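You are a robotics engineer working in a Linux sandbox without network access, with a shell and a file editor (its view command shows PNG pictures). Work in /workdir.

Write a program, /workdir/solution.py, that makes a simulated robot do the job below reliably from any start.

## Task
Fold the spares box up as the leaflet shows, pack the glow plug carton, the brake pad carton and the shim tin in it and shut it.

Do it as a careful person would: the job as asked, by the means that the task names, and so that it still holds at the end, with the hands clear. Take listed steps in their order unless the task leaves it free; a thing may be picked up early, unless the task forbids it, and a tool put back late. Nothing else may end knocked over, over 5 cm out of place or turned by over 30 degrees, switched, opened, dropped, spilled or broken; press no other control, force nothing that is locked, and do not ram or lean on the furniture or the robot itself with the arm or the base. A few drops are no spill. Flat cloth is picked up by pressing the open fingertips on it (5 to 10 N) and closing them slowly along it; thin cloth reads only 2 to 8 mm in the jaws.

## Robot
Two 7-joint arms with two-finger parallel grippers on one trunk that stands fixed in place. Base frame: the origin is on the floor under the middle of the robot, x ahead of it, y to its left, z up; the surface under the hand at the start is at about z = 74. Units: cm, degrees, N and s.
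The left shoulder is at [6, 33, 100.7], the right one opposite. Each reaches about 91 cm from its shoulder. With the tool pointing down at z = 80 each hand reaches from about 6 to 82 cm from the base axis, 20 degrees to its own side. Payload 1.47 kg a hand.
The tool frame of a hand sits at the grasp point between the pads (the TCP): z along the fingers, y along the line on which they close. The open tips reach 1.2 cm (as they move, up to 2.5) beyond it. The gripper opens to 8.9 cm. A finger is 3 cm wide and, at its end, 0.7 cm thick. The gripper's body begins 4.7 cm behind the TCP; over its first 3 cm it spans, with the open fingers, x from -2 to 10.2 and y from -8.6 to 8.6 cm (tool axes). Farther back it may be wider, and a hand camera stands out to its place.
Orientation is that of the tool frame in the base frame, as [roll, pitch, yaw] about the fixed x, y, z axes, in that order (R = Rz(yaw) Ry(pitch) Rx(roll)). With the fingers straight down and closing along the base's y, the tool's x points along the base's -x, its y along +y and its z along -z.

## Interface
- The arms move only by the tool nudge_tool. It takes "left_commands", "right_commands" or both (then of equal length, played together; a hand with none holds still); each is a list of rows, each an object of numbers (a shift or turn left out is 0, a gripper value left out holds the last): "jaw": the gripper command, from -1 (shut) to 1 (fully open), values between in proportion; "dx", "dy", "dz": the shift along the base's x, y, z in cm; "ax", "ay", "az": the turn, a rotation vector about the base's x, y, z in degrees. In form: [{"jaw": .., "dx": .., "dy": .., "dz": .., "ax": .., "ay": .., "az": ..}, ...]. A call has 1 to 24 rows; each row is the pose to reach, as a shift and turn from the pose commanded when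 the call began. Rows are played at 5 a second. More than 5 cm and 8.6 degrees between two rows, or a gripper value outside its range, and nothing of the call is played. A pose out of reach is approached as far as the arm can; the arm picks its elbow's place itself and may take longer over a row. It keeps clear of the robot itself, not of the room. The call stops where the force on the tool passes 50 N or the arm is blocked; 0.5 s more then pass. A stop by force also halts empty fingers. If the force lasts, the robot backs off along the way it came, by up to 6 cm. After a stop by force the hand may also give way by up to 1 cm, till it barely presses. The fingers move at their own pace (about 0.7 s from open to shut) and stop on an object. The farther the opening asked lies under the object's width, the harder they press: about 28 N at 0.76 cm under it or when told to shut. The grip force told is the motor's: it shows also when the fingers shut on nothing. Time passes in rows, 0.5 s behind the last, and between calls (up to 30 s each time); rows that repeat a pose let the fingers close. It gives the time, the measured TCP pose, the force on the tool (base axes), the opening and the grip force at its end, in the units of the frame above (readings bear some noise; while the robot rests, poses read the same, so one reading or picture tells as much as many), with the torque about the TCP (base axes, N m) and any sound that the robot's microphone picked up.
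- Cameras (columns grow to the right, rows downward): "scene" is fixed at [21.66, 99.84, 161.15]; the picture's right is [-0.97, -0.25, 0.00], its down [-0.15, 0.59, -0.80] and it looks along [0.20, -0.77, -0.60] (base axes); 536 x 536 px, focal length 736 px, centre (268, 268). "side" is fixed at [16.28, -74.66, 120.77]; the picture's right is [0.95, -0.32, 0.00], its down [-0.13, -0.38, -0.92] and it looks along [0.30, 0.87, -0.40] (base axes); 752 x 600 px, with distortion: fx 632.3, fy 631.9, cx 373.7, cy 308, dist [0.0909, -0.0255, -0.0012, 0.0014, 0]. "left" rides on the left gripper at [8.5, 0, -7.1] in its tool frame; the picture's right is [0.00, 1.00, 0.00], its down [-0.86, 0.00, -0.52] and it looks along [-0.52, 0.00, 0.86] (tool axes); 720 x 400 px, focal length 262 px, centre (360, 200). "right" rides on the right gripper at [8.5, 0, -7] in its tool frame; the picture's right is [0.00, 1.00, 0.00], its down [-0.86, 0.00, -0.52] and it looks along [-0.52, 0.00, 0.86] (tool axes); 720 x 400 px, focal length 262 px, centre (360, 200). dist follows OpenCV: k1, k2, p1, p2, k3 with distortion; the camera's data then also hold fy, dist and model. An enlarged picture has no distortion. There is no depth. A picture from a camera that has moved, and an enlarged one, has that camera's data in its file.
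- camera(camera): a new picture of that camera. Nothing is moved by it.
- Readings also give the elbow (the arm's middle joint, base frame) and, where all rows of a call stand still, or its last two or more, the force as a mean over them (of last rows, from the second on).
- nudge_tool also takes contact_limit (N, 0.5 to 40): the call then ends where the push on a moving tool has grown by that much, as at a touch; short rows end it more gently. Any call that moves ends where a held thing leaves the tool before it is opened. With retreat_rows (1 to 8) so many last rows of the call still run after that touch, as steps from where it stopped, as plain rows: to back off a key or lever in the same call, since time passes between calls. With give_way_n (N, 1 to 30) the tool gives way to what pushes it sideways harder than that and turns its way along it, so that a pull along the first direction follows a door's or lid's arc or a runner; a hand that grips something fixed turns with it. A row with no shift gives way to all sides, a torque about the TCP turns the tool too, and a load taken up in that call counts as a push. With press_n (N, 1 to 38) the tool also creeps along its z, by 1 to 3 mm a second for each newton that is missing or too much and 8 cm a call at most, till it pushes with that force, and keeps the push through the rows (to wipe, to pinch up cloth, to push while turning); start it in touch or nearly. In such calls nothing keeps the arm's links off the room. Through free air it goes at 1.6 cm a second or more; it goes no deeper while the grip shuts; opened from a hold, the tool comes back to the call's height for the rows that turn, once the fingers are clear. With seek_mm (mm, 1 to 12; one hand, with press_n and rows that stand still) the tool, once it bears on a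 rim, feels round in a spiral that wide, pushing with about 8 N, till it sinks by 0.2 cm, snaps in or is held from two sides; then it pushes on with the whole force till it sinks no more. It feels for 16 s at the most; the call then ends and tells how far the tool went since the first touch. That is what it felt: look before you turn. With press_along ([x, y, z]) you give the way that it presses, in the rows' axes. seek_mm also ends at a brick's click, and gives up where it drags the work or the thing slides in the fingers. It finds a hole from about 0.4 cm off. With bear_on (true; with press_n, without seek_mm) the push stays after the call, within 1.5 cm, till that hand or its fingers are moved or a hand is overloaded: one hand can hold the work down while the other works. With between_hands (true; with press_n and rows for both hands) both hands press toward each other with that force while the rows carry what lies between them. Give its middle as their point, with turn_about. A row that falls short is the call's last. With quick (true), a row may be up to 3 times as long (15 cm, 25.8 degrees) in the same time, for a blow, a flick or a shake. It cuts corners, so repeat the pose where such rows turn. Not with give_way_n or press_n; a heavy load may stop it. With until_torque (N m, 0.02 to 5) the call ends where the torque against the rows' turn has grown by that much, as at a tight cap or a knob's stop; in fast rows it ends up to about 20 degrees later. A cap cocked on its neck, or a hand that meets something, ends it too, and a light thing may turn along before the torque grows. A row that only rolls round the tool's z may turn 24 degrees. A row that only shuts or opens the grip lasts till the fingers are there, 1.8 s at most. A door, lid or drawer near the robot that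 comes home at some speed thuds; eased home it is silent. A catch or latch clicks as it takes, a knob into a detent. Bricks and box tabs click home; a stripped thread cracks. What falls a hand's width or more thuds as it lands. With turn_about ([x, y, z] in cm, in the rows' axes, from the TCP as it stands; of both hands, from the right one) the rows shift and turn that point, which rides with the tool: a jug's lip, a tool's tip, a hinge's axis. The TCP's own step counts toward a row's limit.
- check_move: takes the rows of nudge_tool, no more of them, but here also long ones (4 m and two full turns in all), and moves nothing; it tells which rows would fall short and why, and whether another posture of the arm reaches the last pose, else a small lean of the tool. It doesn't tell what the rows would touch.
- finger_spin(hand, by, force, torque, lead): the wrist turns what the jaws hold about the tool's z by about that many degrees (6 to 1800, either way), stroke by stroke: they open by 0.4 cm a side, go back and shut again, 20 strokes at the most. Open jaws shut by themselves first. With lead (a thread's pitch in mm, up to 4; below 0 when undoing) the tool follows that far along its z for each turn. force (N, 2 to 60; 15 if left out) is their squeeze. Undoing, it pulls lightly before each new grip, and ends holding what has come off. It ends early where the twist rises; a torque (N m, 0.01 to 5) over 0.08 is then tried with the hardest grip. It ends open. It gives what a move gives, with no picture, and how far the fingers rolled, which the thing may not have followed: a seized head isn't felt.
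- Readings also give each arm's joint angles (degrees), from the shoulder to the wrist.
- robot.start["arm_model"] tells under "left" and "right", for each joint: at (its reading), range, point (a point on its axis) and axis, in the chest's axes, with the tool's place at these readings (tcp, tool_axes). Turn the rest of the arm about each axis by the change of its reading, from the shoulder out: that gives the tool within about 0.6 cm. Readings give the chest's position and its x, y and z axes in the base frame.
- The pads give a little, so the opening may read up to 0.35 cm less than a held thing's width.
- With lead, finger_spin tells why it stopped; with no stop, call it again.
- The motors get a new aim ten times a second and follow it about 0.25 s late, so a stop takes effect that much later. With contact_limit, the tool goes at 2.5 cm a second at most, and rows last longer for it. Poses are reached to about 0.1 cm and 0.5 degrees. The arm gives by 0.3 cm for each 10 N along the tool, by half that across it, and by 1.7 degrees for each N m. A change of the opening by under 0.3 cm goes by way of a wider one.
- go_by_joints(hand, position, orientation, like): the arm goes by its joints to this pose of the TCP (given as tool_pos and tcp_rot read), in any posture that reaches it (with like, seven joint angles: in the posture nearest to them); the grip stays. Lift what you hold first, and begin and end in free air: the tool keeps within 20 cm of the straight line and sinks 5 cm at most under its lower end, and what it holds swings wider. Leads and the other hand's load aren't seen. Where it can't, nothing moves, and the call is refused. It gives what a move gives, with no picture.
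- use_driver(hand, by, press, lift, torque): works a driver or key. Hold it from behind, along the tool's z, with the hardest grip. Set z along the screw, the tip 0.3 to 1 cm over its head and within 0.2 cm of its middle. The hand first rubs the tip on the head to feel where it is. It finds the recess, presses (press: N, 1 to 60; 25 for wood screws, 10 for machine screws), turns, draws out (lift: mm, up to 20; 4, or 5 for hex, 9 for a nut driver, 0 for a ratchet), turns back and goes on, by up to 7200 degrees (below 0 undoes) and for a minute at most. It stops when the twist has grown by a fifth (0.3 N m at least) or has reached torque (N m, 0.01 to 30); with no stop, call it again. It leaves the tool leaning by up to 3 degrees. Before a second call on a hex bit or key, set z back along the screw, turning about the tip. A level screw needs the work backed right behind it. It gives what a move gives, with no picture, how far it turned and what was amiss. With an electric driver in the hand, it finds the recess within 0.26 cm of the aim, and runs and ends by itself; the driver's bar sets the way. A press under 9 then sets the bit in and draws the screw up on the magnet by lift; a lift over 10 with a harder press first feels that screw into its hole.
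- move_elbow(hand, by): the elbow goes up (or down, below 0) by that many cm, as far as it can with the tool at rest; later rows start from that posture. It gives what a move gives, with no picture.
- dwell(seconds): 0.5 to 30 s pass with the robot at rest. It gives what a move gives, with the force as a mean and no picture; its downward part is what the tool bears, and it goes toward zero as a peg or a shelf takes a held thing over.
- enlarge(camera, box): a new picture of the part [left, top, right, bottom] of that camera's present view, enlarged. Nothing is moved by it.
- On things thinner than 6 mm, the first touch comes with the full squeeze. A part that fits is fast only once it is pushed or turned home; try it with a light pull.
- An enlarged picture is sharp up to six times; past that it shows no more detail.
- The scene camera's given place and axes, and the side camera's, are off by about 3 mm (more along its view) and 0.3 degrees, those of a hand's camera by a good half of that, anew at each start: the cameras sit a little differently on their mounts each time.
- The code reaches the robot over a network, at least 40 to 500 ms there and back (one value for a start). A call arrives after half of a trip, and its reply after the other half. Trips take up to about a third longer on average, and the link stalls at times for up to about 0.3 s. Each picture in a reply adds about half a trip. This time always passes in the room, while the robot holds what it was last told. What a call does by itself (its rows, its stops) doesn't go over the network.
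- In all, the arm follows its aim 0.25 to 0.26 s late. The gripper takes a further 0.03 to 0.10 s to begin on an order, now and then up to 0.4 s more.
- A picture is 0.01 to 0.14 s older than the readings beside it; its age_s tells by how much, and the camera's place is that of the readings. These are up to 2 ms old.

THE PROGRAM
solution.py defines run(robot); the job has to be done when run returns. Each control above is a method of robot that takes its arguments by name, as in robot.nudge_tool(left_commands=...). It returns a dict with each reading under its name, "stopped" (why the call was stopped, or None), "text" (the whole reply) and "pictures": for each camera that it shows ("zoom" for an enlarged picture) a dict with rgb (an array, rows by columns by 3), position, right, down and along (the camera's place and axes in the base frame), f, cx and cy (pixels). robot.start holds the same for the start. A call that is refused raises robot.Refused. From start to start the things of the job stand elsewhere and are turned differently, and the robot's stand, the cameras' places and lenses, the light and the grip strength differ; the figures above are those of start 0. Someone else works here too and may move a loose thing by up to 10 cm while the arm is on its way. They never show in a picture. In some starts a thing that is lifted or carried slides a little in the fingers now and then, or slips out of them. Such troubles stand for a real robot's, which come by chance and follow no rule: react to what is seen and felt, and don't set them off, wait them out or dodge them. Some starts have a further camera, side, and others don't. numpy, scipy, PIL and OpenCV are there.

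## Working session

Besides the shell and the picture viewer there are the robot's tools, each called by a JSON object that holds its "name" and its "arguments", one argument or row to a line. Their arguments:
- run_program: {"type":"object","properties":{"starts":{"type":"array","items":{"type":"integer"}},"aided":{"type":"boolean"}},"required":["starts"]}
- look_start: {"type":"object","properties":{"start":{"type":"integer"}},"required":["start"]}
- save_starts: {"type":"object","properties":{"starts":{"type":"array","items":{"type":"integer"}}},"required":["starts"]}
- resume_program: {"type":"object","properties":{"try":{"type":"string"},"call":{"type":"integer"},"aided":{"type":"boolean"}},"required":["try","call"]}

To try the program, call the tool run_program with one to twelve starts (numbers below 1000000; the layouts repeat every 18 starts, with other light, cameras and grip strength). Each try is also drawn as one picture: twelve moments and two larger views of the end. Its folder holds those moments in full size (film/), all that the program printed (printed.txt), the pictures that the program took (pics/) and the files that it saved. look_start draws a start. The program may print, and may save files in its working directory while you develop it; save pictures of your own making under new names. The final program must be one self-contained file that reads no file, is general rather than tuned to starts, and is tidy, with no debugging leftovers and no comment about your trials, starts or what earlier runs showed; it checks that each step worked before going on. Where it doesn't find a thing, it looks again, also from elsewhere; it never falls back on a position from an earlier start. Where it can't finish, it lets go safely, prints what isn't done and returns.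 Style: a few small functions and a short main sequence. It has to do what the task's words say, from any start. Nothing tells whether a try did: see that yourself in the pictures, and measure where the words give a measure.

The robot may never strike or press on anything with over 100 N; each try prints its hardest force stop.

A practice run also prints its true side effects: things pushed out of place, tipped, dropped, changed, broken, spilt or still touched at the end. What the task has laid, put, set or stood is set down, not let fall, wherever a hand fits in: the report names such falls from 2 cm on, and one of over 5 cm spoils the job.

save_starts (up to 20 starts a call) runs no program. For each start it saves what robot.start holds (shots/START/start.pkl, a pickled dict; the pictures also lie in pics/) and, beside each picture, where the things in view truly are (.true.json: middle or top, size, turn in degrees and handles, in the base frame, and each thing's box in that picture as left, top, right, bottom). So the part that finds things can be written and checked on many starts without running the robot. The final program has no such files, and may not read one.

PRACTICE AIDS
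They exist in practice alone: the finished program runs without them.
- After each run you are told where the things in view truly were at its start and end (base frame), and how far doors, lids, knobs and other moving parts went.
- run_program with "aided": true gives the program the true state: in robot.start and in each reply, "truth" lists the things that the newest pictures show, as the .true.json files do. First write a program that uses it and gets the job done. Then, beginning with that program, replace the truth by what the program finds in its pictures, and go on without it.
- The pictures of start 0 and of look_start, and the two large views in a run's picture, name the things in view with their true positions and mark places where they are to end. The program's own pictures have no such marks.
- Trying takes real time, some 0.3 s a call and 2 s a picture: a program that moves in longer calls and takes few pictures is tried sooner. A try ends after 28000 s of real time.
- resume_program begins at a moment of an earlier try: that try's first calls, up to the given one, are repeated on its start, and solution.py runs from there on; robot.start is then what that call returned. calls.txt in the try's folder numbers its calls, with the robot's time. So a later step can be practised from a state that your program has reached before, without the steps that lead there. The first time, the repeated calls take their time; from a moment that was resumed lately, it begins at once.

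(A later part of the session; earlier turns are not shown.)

View /workdir/tmp/scene0.png

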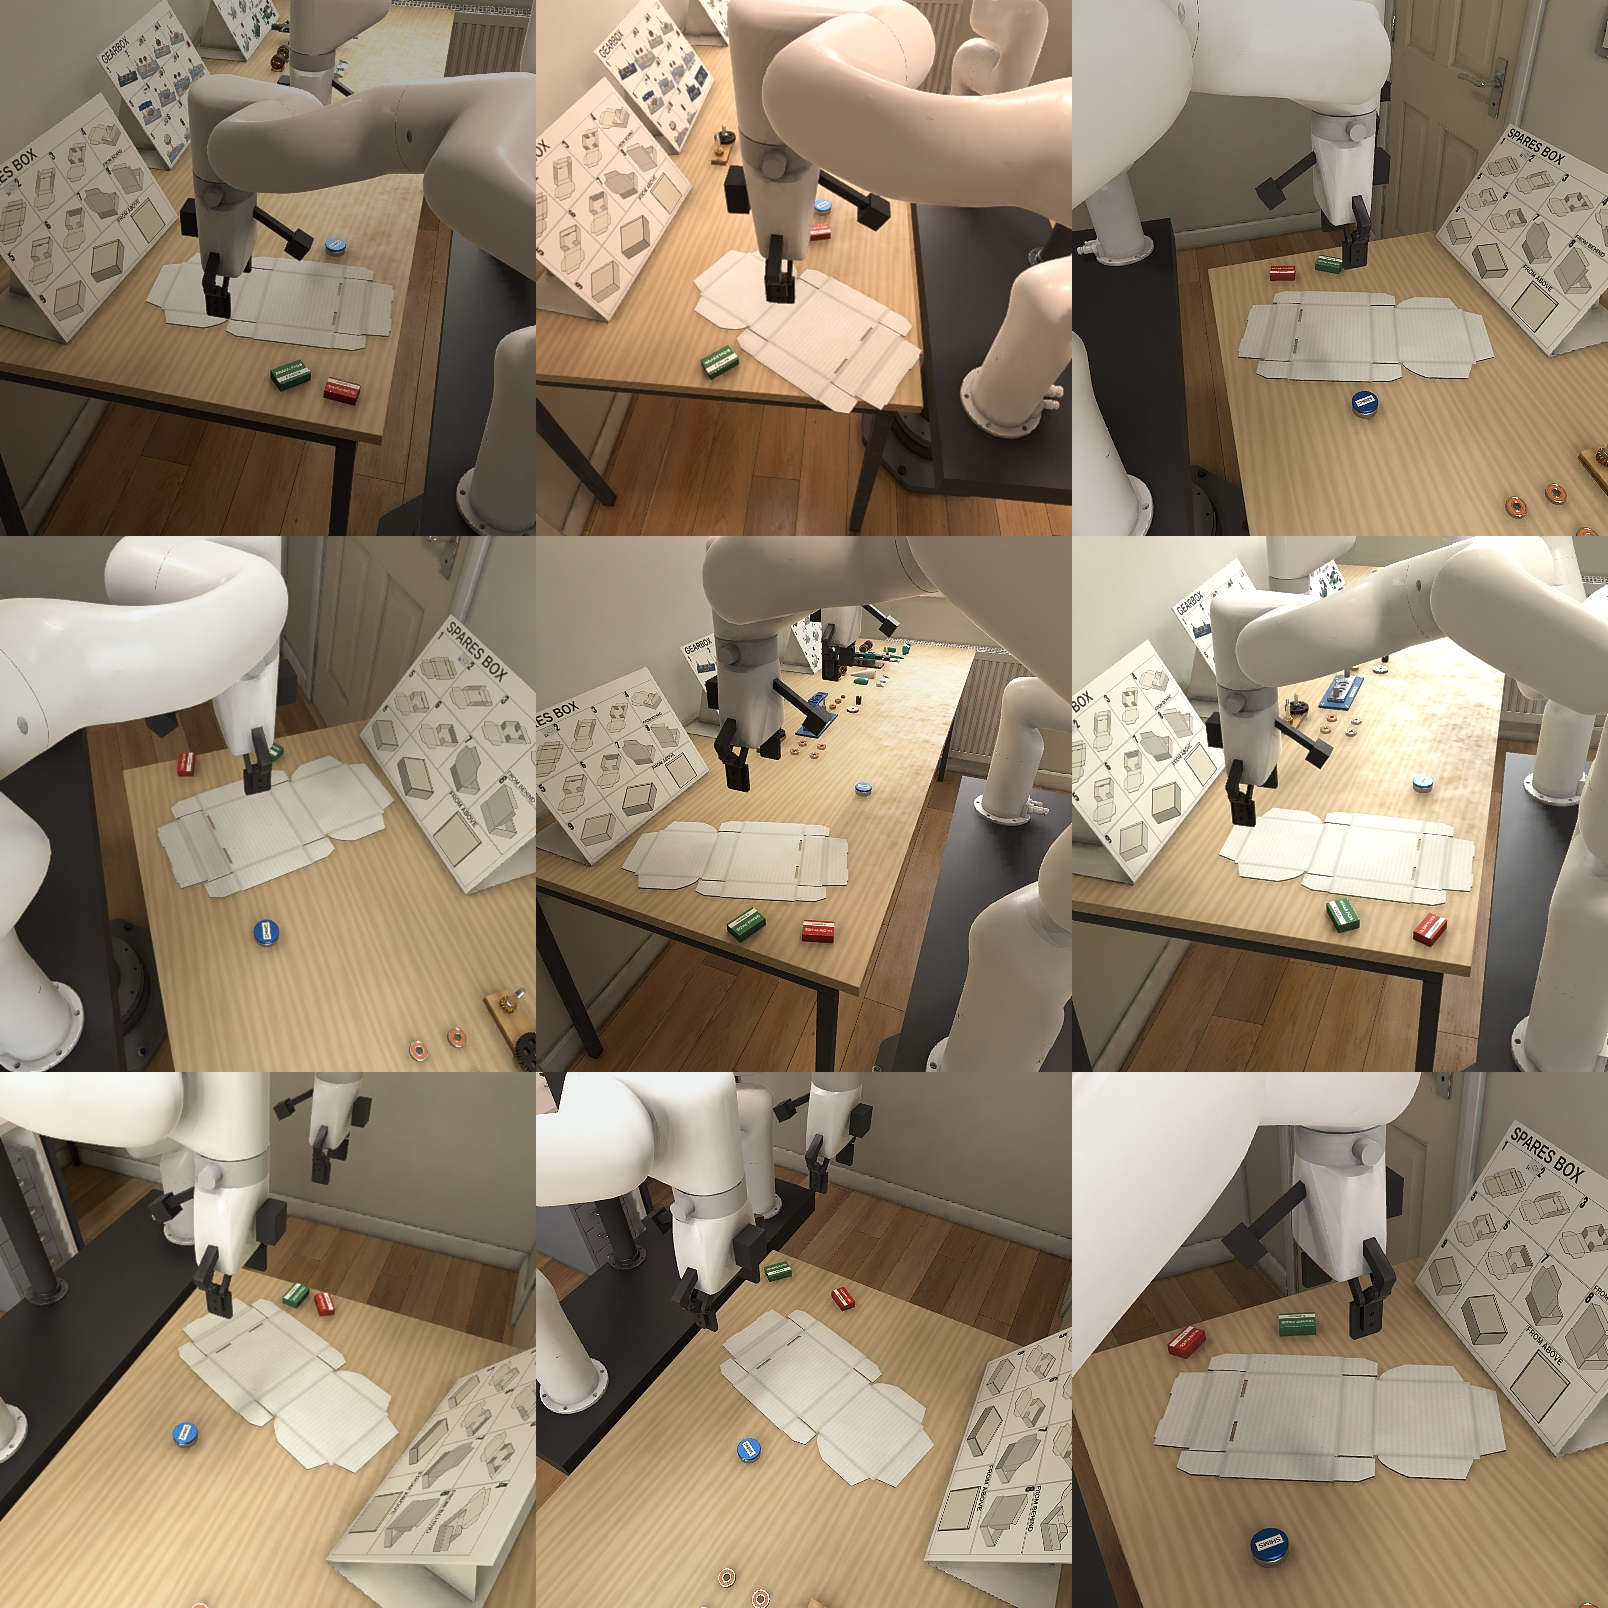

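View /workdir/tmp/scene1.png

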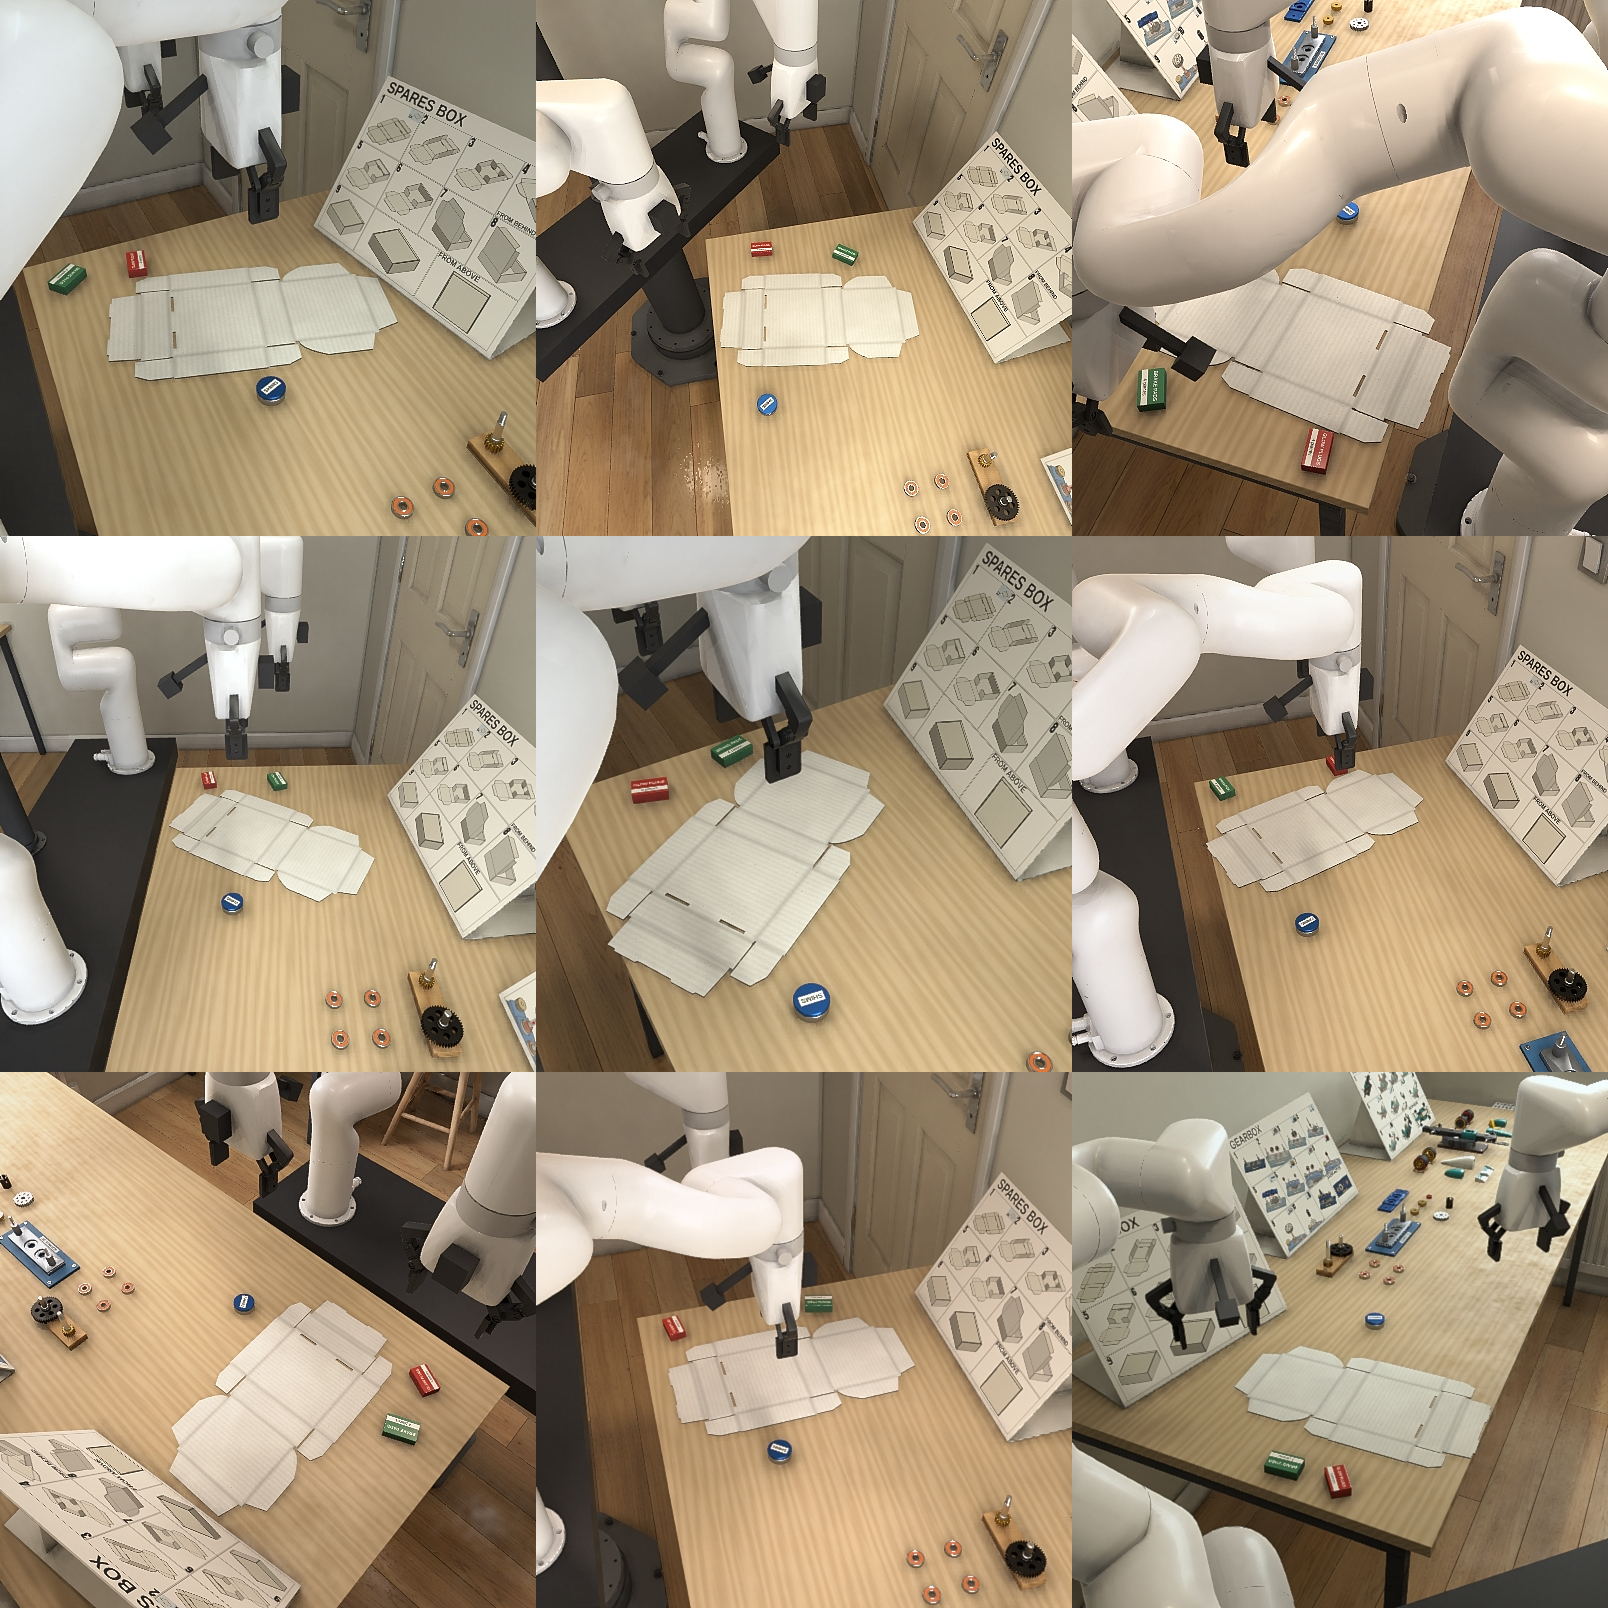

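```bash
cd /workdir; cat > solution.py <<'E'
import numpy as np
from PIL import Image
def run(robot):
    r=robot.enlarge(camera='side',box=[520,140,752,440]); print(r['text']); print({k:(v if k!='rgb' else v.shape) for k,v in r['pictures']['zoom'].items()})
    r=robot.enlarge(camera='side',box=[240,320,580,480])
    # right hand: look at leaflet
    rows=[dict(dx=-0.5*i,dy=1.0*i,dz=0.3*i,ay=-5.5*i) for i in range(1,13)]
    r=robot.nudge_tool(right_commands=rows); print(r['text']); print(r.keys(), r['pictures'].keys())
    r=robot.camera(camera='right'); print(r['text'])
    r=robot.enlarge(camera='right',box=[200,0,520,300])
E
```

```text
(no output)
```

{"name": "run_program", "arguments": {
  "starts": [0],
  "aided": true
}}

```text
start 0: the program ran to its end; ended at 4 s after 5 calls; force stops 0; side effects: none; picture: runs/002_start0/film.png
truly, at the start (base frame, cm): spares box middle [42.0, -3.0, 74.1], turned -86.0 degrees; glow plug carton middle [30.9, 18.3, 74.9], turned -6.0 degrees; spares box inside top [42.2, -3.0, 74.3], turned -86.0 degrees; brake pad carton middle [39.6, 17.0, 74.9], turned -138.0 degrees; shim tin middle [38.9, -19.8, 74.9], turned -121.0 degrees; spares box right side middle [42.7, -12.8, 74.1], turned to 0.0 degrees (shut 90.0, open 0.0); spares box right back ear middle [52.0, -12.1, 74.1], turned to 0.0 degrees (shut 90.0, open 0.0); spares box right front ear middle [33.2, -13.4, 74.1], turned to -0.0 degrees (shut 90.0, open 0.0); spares box back wall middle [51.3, -2.4, 74.1], turned to -0.0 degrees (shut 90.0, open 0.0); spares box front wall middle [32.7, -3.7, 74.1], turned to -0.0 degrees (shut 90.0, open 0.0); spares box wall top middle [30.3, -3.8, 74.1], turned to -0.0 degrees (shut 90.0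, open 0.0); spares box right lid wing middle [61.0, -10.5, 74.1], turned to 0.0 degrees (shut 90.0, open 0.0); spares box inner wall middle [27.8, -4.0, 74.1], turned to 0.0 degrees (shut 90.0, open 0.0); spares box lid middle [60.1, -1.8, 74.1], turned to 0.0 degrees (shut 90.0, open 0.0); spares box left side middle [41.4, 6.8, 74.1], turned to 0.0 degrees (shut 90.0, open 0.0); spares box left back ear middle [50.6, 7.4, 74.1], turned to 0.0 degrees (shut 90.0, open 0.0)
truly, at the end (base frame, cm): spares box middle [42.0, -3.0, 74.1], turned -86.0 degrees; glow plug carton middle [30.9, 18.3, 74.9], turned -6.0 degrees; spares box inside top [42.2, -3.0, 74.3], turned -86.0 degrees; brake pad carton middle [39.6, 17.0, 74.9], turned -138.0 degrees; shim tin middle [38.9, -19.8, 74.9], turned -121.0 degrees; spares box front wall middle [32.7, -3.7, 74.1], turned to -0.0 degrees (shut 90.0, open 0.0); spares box wall top middle [30.3, -3.8, 74.1], turned to -0.0 degrees (shut 90.0, open 0.0); spares box left side middle [41.4, 6.8, 74.1], turned to 0.0 degrees (shut 90.0, open 0.0); spares box inner wall middle [27.8, -4.0, 74.1], turned to 0.0 degrees (shut 90.0, open 0.0); spares box left front ear middle [31.9, 6.1, 74.1], turned to -0.0 degrees (shut 90.0, open 0.0); spares box right side middle [42.7, -12.8, 74.1], turned to 0.0 degrees (shut 90.0, open 0.0); spares box right front ear middle [33.2, -13.4, 74.1], turned to -0.0 degrees (shut 90.0, open 0.0); spares box back wall middle [51.3, -2.4, 74.1], turned to -0.0 degrees (shut 90.0, open 0.0); spares box left back ear middle [50.6, 7.4, 74.1], turned to 0.0 degrees (shut 90.0, open 0.0); spares box right back ear middle [52.0, -12.1, 74.1], turned to 0.0 degrees (shut 90.0, open 0.0); spares box left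 lid wing middle [59.8, 7.1, 74.1], turned to 0.0 degrees (shut 90.0, open 0.0)
truly, parts that move: spares box right side turns from 90 (shut) to 0 (open) degrees: 0 at the start, 0 to 0 on the way, 0 at the end; spares box right back ear turns from 90 (shut) to 0 (open) degrees: 0 at the start, 0 to 0 on the way, 0 at the end; spares box right front ear turns from 90 (shut) to 0 (open) degrees: -0 at the start, -0 to -0 on the way, -0 at the end; spares box back wall turns from 90 (shut) to 0 (open) degrees: -0 at the start, -0 to -0 on the way, -0 at the end; spares box front wall turns from 90 (shut) to 0 (open) degrees: -0 at the start, -0 to -0 on the way, -0 at the end; spares box wall top turns from 90 (shut) to 0 (open) degrees: -0 at the start, -0 to -0 on the way, -0 at the end; spares box right lid wing turns from 90 (shut) to 0 (open) degrees: 0 at the start, 0 to 0 on the way, 0 at the end; spares box inner wall turns from 90 (shut) to 0 (open) degrees: 0 at the start, 0 to 0 on the way, 0 at the end
2.02 times; it has an f, cx and cy of its own
{'position': array([ 16.28, -74.66, 120.77]), 'right': array([ 0.9458, -0.3249,  0.    ]), 'down': array([-0.1305, -0.38  , -0.9157]), 'along': array([ 0.2975,  0.8661, -0.4018]), 'f': 1275.0, 'cx': -15.0, 'cy': 334.8, 'age_s': 0.097, 'rgb': (599, 752, 3)}
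time_s: 3.3
left_tool_pos: [45.72, 27.56, 100.57]
left_tcp_rot: [-180.0, 0.0, -180.0]
left_wrist_force: [-0.2, 0.3, 0.4]
left_torque: [-0.03, 0.01, 0.03]
left_gripper_width: 8.87
left_gripper_force: 0.1
left_joint angles: [63.5, -23.1, -48.4, 125.0, -18.0, 71.7, -156.7]
left_elbow: [5.74, 42.26, 128.97]
right_tool_pos: [37.95, -2.61, 103.52]
right_tcp_rot: [-179.7, 65.9, -179.7]
right_wrist_force: [-0.3, -0.3, 0.3]
right_torque: [0.01, 0.02, -0.02]
right_gripper_width: 8.9
right_gripper_force: 0.1
right_joint angles: [68.6, -23.1, -2.7, 147.5, -82.3, 58.2, -63.2]
right_elbow: [3.83, -39.34, 129.8]
right joints allow a turn about the tool's z of: [240.0, -110.0]
chest position: [-0.01, -0.01, 100.69]
chest axes: [[1.0, 0.0, 0.0001], [0.0, 1.0, 0.0], [-0.0001, 0.0, 1.0]]
dict_keys(['stopped', 'text', 'time_s', 'left_tool_pos', 'left_tcp_rot', 'left_wrist_force', 'left_torque', 'left_gripper_width', 'left_gripper_force', 'left_joint angles', 'left_elbow', 'right_tool_pos', 'right_tcp_rot', 'right_wrist_force', 'right_torque', 'right_gripper_width', 'right_gripper_force', 'right_joint angles', 'right_elbow', "right joints allow a turn about the tool's z of", 'chest position', 'chest axes', 'truth', 'pictures']) dict_keys([])
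taken
```

```bash
cd /workdir; ls -R runs/002_start0; cat runs/002_start0/calls.txt
```

```text
runs/002_start0:
calls.txt
film
film.png
pics
printed.txt
solution.py

runs/002_start0/film:
00_0s.png
01_0s.png
02_0s.png
03_0s.png
04_0s.png
05_0s.png
06_4s.png
07_4s.png
08_4s.png
09_4s.png
10_4s.png
11_4s.png

runs/002_start0/pics:
000_left.json
000_left.png
000_right.json
000_right.png
000_scene.json
000_scene.png
000_side.json
000_side.png
001_zoom.json
001_zoom.png
002_zoom.json
002_zoom.png
004_right.json
004_right.png
005_zoom.json
005_zoom.png
1 0.1 s enlarge
2 0.2 s enlarge
3 3.3 s nudge_tool
4 3.4 s camera
5 3.5 s enlarge
```

View /workdir/runs/002_start0/pics/001_zoom.png

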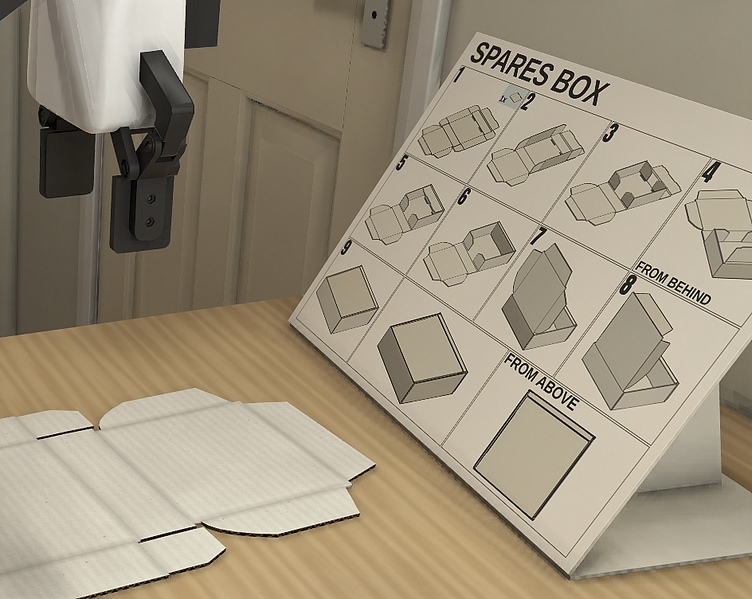

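View /workdir/runs/002_start0/pics/005_zoom.png

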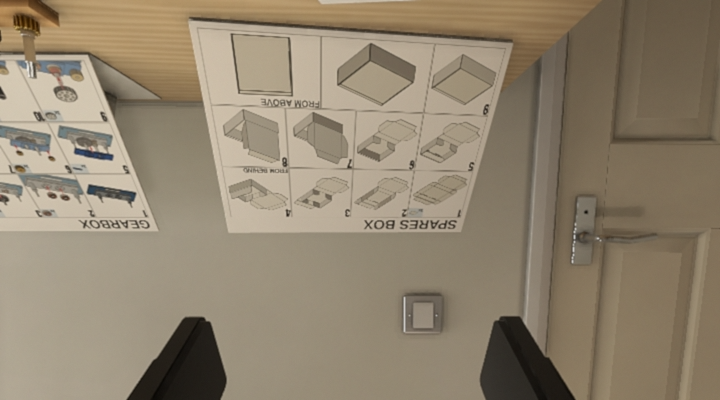

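View /workdir/runs/002_start0/pics/004_right.png

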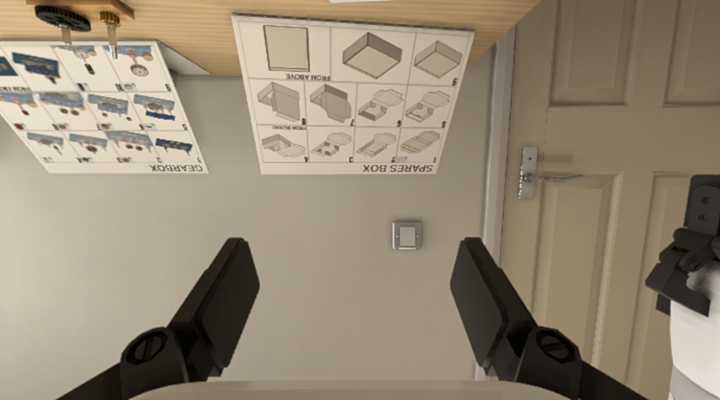

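View /workdir/runs/002_start0/pics/002_zoom.png

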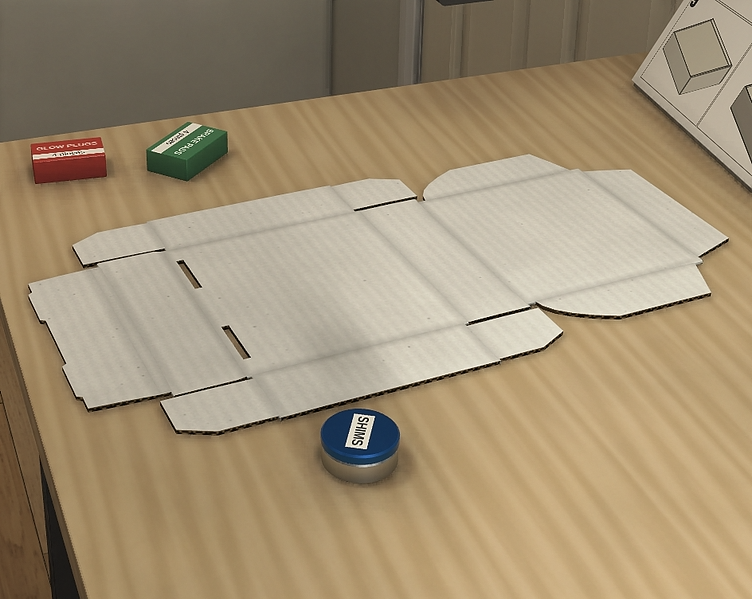

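```bash
cd /workdir; cat > lib_dev.py <<'E'
import numpy as np
from scipy.spatial.transform import Rotation as Ro
def rot(r): return Ro.from_euler('xyz',r,degrees=True)
class Arms:
    def __init__(s,robot):
        s.robot=robot; s.r=robot.start
        s.cmd={h:[np.array(s.r[h+'_tool_pos']),rot(s.r[h+'_tcp_rot'])] for h in ('left','right')}
    def go(s,h,p,R=None,jaw=None,step=4.0,astep=8,**kw):
        while True:
            p0,R0=s.cmd[h]; p=np.array(p,float); R=R0 if R is None else R
            d=p-p0; a=(R*R0.inv()).as_rotvec(degrees=True)
            n=int(max(np.ceil(np.linalg.norm(d)/step),np.ceil(np.linalg.norm(a)/astep),1)); m=min(n,24)
            rows=[]
            for i in range(1,m+1):
                f=i/n; row=dict(zip(['dx','dy','dz','ax','ay','az'],map(float,list(d*f)+list(a*f))))
                if jaw is not None: row['jaw']=jaw
                rows.append(row)
            s.r=s.robot.nudge_tool(**{h+'_commands':rows},**kw)
            s.cmd[h]=[p0+d*m/n,Ro.from_rotvec(a*m/n,degrees=True)*R0]
            if s.r['stopped']:
                s.cmd[h]=[np.array(s.r[h+'_tool_pos']),rot(s.r[h+'_tcp_rot'])]; return s.r
            if m==n: return s.r
DOWN=rot([180,0,180])
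def Rz(a): return Ro.from_euler('z',a,degrees=True)
def Ry(a): return Ro.from_euler('y',a,degrees=True)
def Rx(a): return Ro.from_euler('x',a,degrees=True)
E
cat > solution.py <<'E'
import sys; sys.path.insert(0,'/workdir')
E
cat lib_dev.py > solution.py; cat >> solution.py <<'E'
def run(robot):
    A=Arms(robot)
    A.go('left',[40,40,105])
    A.go('right',[58,-3,101],Ry(-85)*DOWN)
    r=robot.camera(camera='right')
    for y in (0,90,180):
        for x in (160,360):
            robot.enlarge(camera='right',box=[x,y,x+200,y+111])
    A.go('right',[45,-3,95],Ry(31)*DOWN)
    robot.camera(camera='right')
    for x in (27,35,43,51,59):
        A.go('right',[x+3.5,-3,82],Ry(31)*DOWN) if x>30 else None
        robot.camera(camera='right')
    A.go('right',[45,-3,95],DOWN)
    print(A.r['truth'])
E
```

```text
(no output)
```

{"name": "run_program", "arguments": {
  "starts": [0],
  "aided": true
}}

```text
start 0: the program ran to its end; ended at 17 s after 21 calls; force stops 0; side effects: none; picture: runs/003_start0/film.png
truly, at the start (base frame, cm): spares box middle [42.0, -3.0, 74.1], turned -86.0 degrees; glow plug carton middle [30.9, 18.3, 74.9], turned -6.0 degrees; spares box inside top [42.2, -3.0, 74.3], turned -86.0 degrees; brake pad carton middle [39.6, 17.0, 74.9], turned -138.0 degrees; shim tin middle [38.9, -19.8, 74.9], turned -121.0 degrees; spares box right side middle [42.7, -12.8, 74.1], turned to 0.0 degrees (shut 90.0, open 0.0); spares box right back ear middle [52.0, -12.1, 74.1], turned to 0.0 degrees (shut 90.0, open 0.0); spares box right front ear middle [33.2, -13.4, 74.1], turned to -0.0 degrees (shut 90.0, open 0.0); spares box back wall middle [51.3, -2.4, 74.1], turned to -0.0 degrees (shut 90.0, open 0.0); spares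 box front wall middle [32.7, -3.7, 74.1], turned to -0.0 degrees (shut 90.0, open 0.0); spares box wall top middle [30.3, -3.8, 74.1], turned to -0.0 degrees (shut 90.0, open 0.0); spares box right lid wing middle [61.0, -10.5, 74.1], turned to 0.0 degrees (shut 90.0, open 0.0); spares box inner wall middle [27.8, -4.0, 74.1], turned to 0.0 degrees (shut 90.0, open 0.0); spares box lid middle [60.1, -1.8, 74.1], turned to 0.0 degrees (shut 90.0, open 0.0); spares box left side middle [41.4, 6.8, 74.1], turned to 0.0 degrees (shut 90.0, open 0.0); spares box left back ear middle [50.6, 7.4, 74.1], turned to 0.0 degrees (shut 90.0, open 0.0)
truly, at the end (base frame, cm): spares box middle [42.0, -3.0, 74.1], turned -86.0 degrees; glow plug carton middle [30.9, 18.3, 74.9], turned -6.0 degrees; spares box inside top [42.2, -3.0, 74.3], turned -86.0 degrees; brake pad carton middle [39.6, 17.0, 74.9], turned -138.0 degrees; shim tin middle [38.9, -19.8, 74.9], turned -121.0 degrees; spares box front wall middle [32.7, -3.7, 74.1], turned to -0.0 degrees (shut 90.0, open 0.0); spares box right side middle [42.7, -12.8, 74.1], turned to 0.0 degrees (shut 90.0, open 0.0); spares box wall top middle [30.3, -3.8, 74.1], turned to -0.0 degrees (shut 90.0, open 0.0); spares box left side middle [41.4, 6.8, 74.1], turned to 0.0 degrees (shut 90.0, open 0.0); spares box back wall middle [51.3, -2.4, 74.1], turned to -0.0 degrees (shut 90.0, open 0.0); spares box right front ear middle [33.2, -13.4, 74.1], turned to -0.0 degrees (shut 90.0, open 0.0); spares box inner wall middle [27.8, -4.0, 74.1], turned to 0.0 degrees (shut 90.0, open 0.0); spares box left front ear middle [31.9, 6.1, 74.1], turned to -0.0 degrees (shut 90.0, open 0.0); spares box right back ear middle [52.0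, -12.1, 74.1], turned to 0.0 degrees (shut 90.0, open 0.0); spares box left back ear middle [50.6, 7.4, 74.1], turned to 0.0 degrees (shut 90.0, open 0.0); spares box lid middle [60.1, -1.8, 74.1], turned to 0.0 degrees (shut 90.0, open 0.0)
truly, parts that move: spares box right side turns from 90 (shut) to 0 (open) degrees: 0 at the start, 0 to 0 on the way, 0 at the end; spares box right back ear turns from 90 (shut) to 0 (open) degrees: 0 at the start, 0 to 0 on the way, 0 at the end; spares box right front ear turns from 90 (shut) to 0 (open) degrees: -0 at the start, -0 to -0 on the way, -0 at the end; spares box back wall turns from 90 (shut) to 0 (open) degrees: -0 at the start, -0 to -0 on the way, -0 at the end; spares box front wall turns from 90 (shut) to 0 (open) degrees: -0 at the start, -0 to -0 on the way, -0 at the end; spares box wall top turns from 90 (shut) to 0 (open) degrees: -0 at the start, -0 to -0 on the way, -0 at the end; spares box right lid wing turns from 90 (shut) to 0 (open) degrees: 0 at the start, 0 to 0 on the way, 0 at the end; spares box inner wall turns from 90 (shut) to 0 (open) degrees: 0 at the start, 0 to 0 on the way, 0 at the end
4.0, 75.8]}, {'name': 'spares box inside', 'top': [42.2, -3.0, 74.3], 'size': [12.6, 10.6], 'yaw': -86.0}, {'name': 'brake pad carton', 'centre': [39.6, 17.0, 74.9], 'size': [5.6, 3.6, 1.8], 'yaw': -138.0, 'tilt': 0, 'foot_top_z': [74.0, 75.8]}, {'name': 'shim tin', 'centre': [38.9, -19.8, 74.9], 'size': [4.1, 4.1, 1.8], 'yaw': -121.0, 'tilt': 0, 'foot_top_z': [74.0, 75.8]}, {'name': 'spares box front wall', 'centre': [32.7, -3.7, 74.1], 'moves': 'turns', 'axis': [-0.07, 1.0, 0.0], 'pivot': [34.9, -3.5, 74.1], 'now': -0.0, 'shut_open': [90.0, 0.0]}, {'name': 'spares box right side', 'centre': [42.7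, -12.8, 74.1], 'moves': 'turns', 'axis': [-1.0, -0.07, 0.0], 'pivot': [42.6, -10.6, 74.1], 'now': 0.0, 'shut_open': [90.0, 0.0]}, {'name': 'spares box wall top', 'centre': [30.3, -3.8, 74.1], 'moves': 'turns', 'axis': [-0.07, 1.0, 0.0], 'pivot': [30.6, -3.8, 74.1], 'now': -0.0, 'shut_open': [90.0, 0.0]}, {'name': 'spares box left side', 'centre': [41.4, 6.8, 74.1], 'moves': 'turns', 'axis': [1.0, 0.07, 0.0], 'pivot': [41.5, 4.6, 74.1], 'now': 0.0, 'shut_open': [90.0, 0.0]}, {'name': 'spares box back wall', 'centre': [51.3, -2.4, 74.1], 'moves': 'turns', 'axis': [0.07, -1.0, 0.0], 'pivot': [49.2, -2.5, 74.1], 'now': -0.0, 'shut_open': [90.0, 0.0]}, {'name': 'spares box right front ear', 'centre': [33.2, -13.4, 74.1], 'handles': [[31.1, -13.2, 74.1]], 'moves': 'turns', 'axis': [-0.07, 1.0, 0.0], 'pivot': [35.9, -13.3, 74.1], 'now': -0.0, 'shut_open': [90.0, 0.0]}, {'name': 'spares box inner wall', 'centre': [27.8, -4.0, 74.1], 'handles': [[26.5, -4.1, 74.1]], 'moves': 'turns', 'axis': [-0.07, 1.0, 0.0], 'pivot': [29.9, -3.8, 74.1], 'now': 0.0, 'shut_open': [90.0, 0.0]}, {'name': 'spares box left front ear', 'centre': [31.9, 6.1, 74.1], 'handles': [[29.8, 5.1, 74.1]], 'moves': 'turns', 'axis': [-0.07, 1.0, 0.0], 'pivot': [34.6, 6.4, 74.1], 'now': -0.0, 'shut_open': [90.0, 0.0]}, {'name': 'spares box right back ear', 'centre': [52.0, -12.1, 74.1], 'handles': [[53.7, -11.6, 74.1]], 'moves': 'turns', 'axis': [0.07, -1.0, 0.0], 'pivot': [49.5, -12.4, 74.1], 'now': 0.0, 'shut_open': [90.0, 0.0]}, {'name': 'spares box left back ear', 'centre': [50.6, 7.4, 74.1], 'handles': [[52.5, 6.6, 74.1]], 'moves': 'turns', 'axis': [0.07, -1.0, 0.0], 'pivot': [48.2, 7.3, 74.1], 'now': 0.0, 'shut_open': [90.0, 0.0]}, {'name': 'spares box lid', 'centre': [60.1, -1.8, 74.1], 'moves': 'turns', 'axis':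 [0.07, -1.0, 0.0], 'pivot': [53.5, -2.2, 74.1], 'now': 0.0, 'shut_open': [90.0, 0.0]}]
```

```bash
cd /workdir; ls runs/003_start0/pics; cat > montage.py <<'E'
import sys
from PIL import Image
def montage(files,out,cols,scale=1,rot=0):
    ims=[Image.open(f).convert('RGB').rotate(rot) for f in files]
    W=int(max(i.width for i in ims)*scale);H=int(max(i.height for i in ims)*scale)
    M=Image.new('RGB',(W*cols,H*((len(ims)+cols-1)//cols)))
    for k,i in enumerate(ims): M.paste(i.resize((int(i.width*scale),int(i.height*scale)),Image.LANCZOS),((k%cols)*W,(k//cols)*H))
    M.save(out)
if __name__=='__main__':
    montage(sys.argv[5:],sys.argv[1],int(sys.argv[2]),float(sys.argv[3]),int(sys.argv[4]))
E
python3 montage.py tmp/a.png 2 1 180 $(ls -r runs/003_start0/pics/*zoom.png); python3 montage.py tmp/b.png 2 1 0 $(ls runs/003_start0/pics/0[01]*right.png | tail -6)
```

```text
000_left.json
000_left.png
000_right.json
000_right.png
000_scene.json
000_scene.png
000_side.json
000_side.png
003_right.json
003_right.png
004_zoom.json
004_zoom.png
005_zoom.json
005_zoom.png
006_zoom.json
006_zoom.png
007_zoom.json
007_zoom.png
008_zoom.json
008_zoom.png
010_zoom.json
010_zoom.png
012_right.json
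012_right.png
013_right.json
013_right.png
016_right.json
016_right.png
018_right.json
018_right.png
020_right.json
020_right.png
022_right.json
022_right.png
```

View /workdir/tmp/a.png

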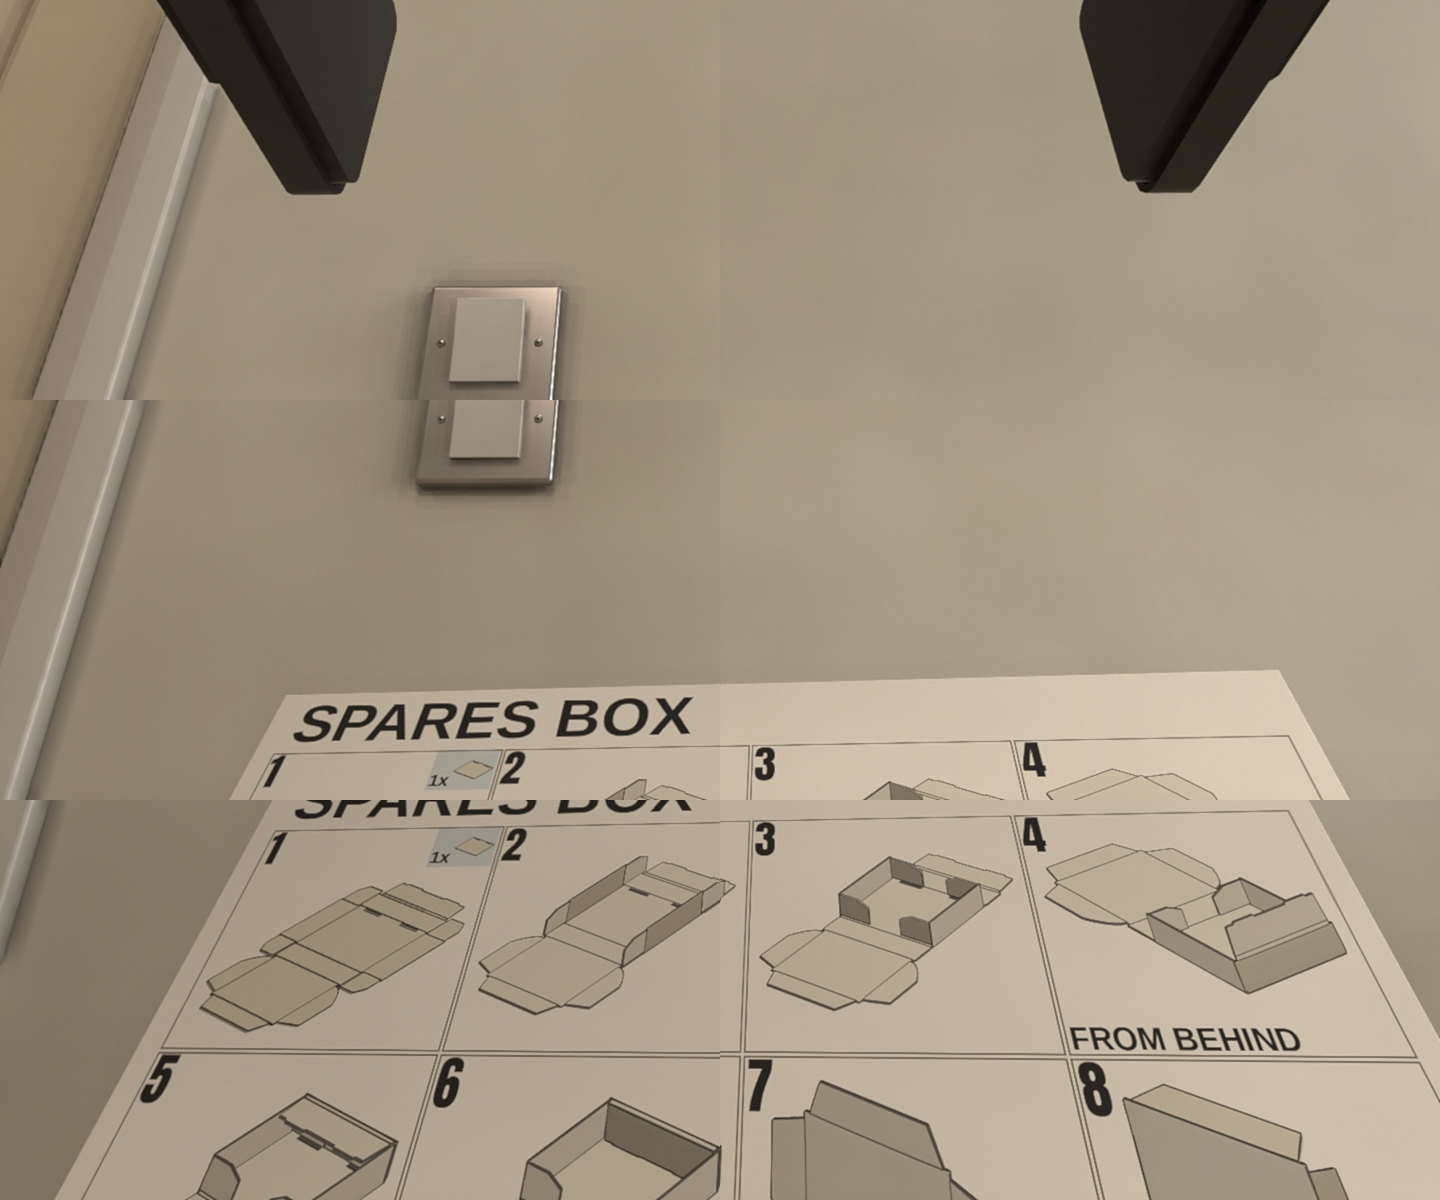

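View /workdir/tmp/b.png

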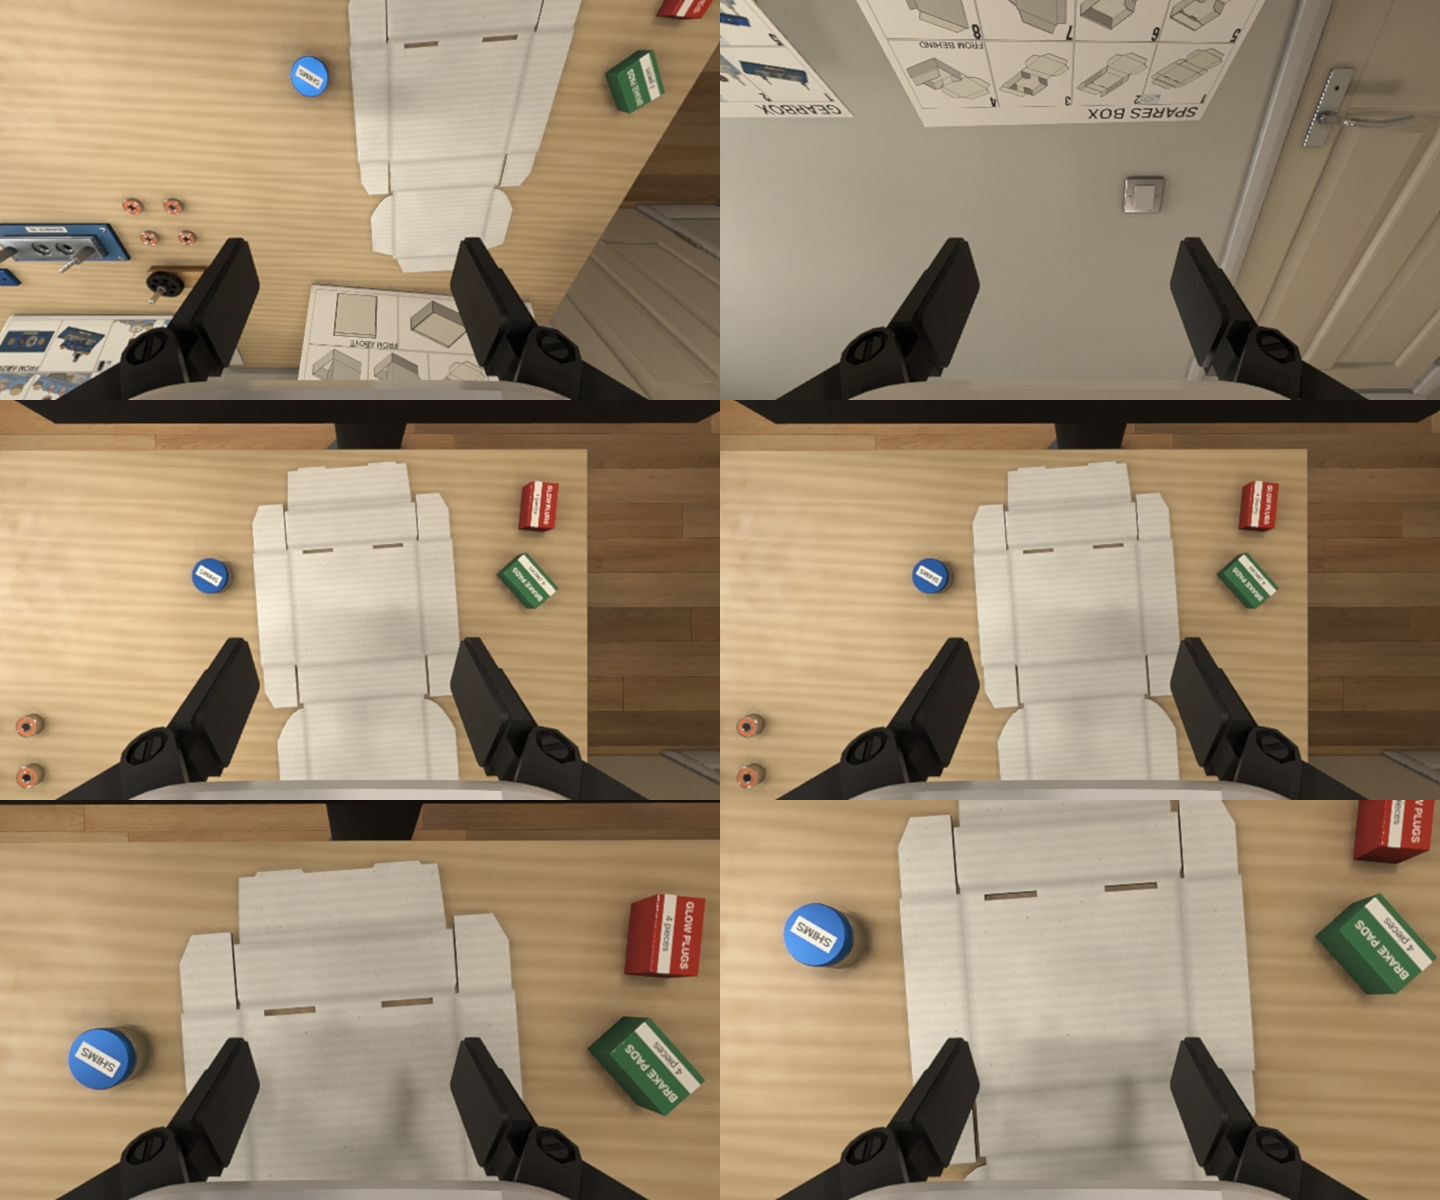

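```bash
cd /workdir; cat lib_dev.py > solution.py; cat >> solution.py <<'E'
def run(robot):
    A=Arms(robot)
    A.go('left',[40,40,105])
    A.go('right',[62,-3,103],Ry(-25)*DOWN)
    r=robot.camera(camera='right')
    for y in (40,130):
        for x in (200,360):
            robot.enlarge(camera='right',box=[x,y,x+200,y+111])
    A.go('right',[56,-3,102],Ry(31)*DOWN)
    robot.camera(camera='right')
    robot.enlarge(camera='right',box=[160,0,560,222])
    A.go('right',[66,-3,92],Ry(31)*DOWN)
    robot.camera(camera='right')
    A.go('right',[74,-3,92],Ry(31)*DOWN)
    robot.camera(camera='right')
    # gripper pictures
    A.go('right',[35,-20,100],DOWN)
    A.go('right',[35,-20,100],Rz(-20)*DOWN)
    robot.camera(camera='side')
    robot.enlarge(camera='side',box=[250,50,500,330])
    A.go('right',[35,-20,100],Rz(70)*DOWN)
    robot.enlarge(camera='side',box=[250,50,500,330])
    A.go('right',[35,-20,100],Rz(70)*DOWN,jaw=-1)
    robot.dwell(seconds=1)
    robot.enlarge(camera='side',box=[250,50,500,330])
    A.go('right',[35,-20,100],Rz(-20)*DOWN)
    robot.enlarge(camera='side',box=[250,50,500,330])
    print(A.r['text'])
E
```

```text
(no output)
```

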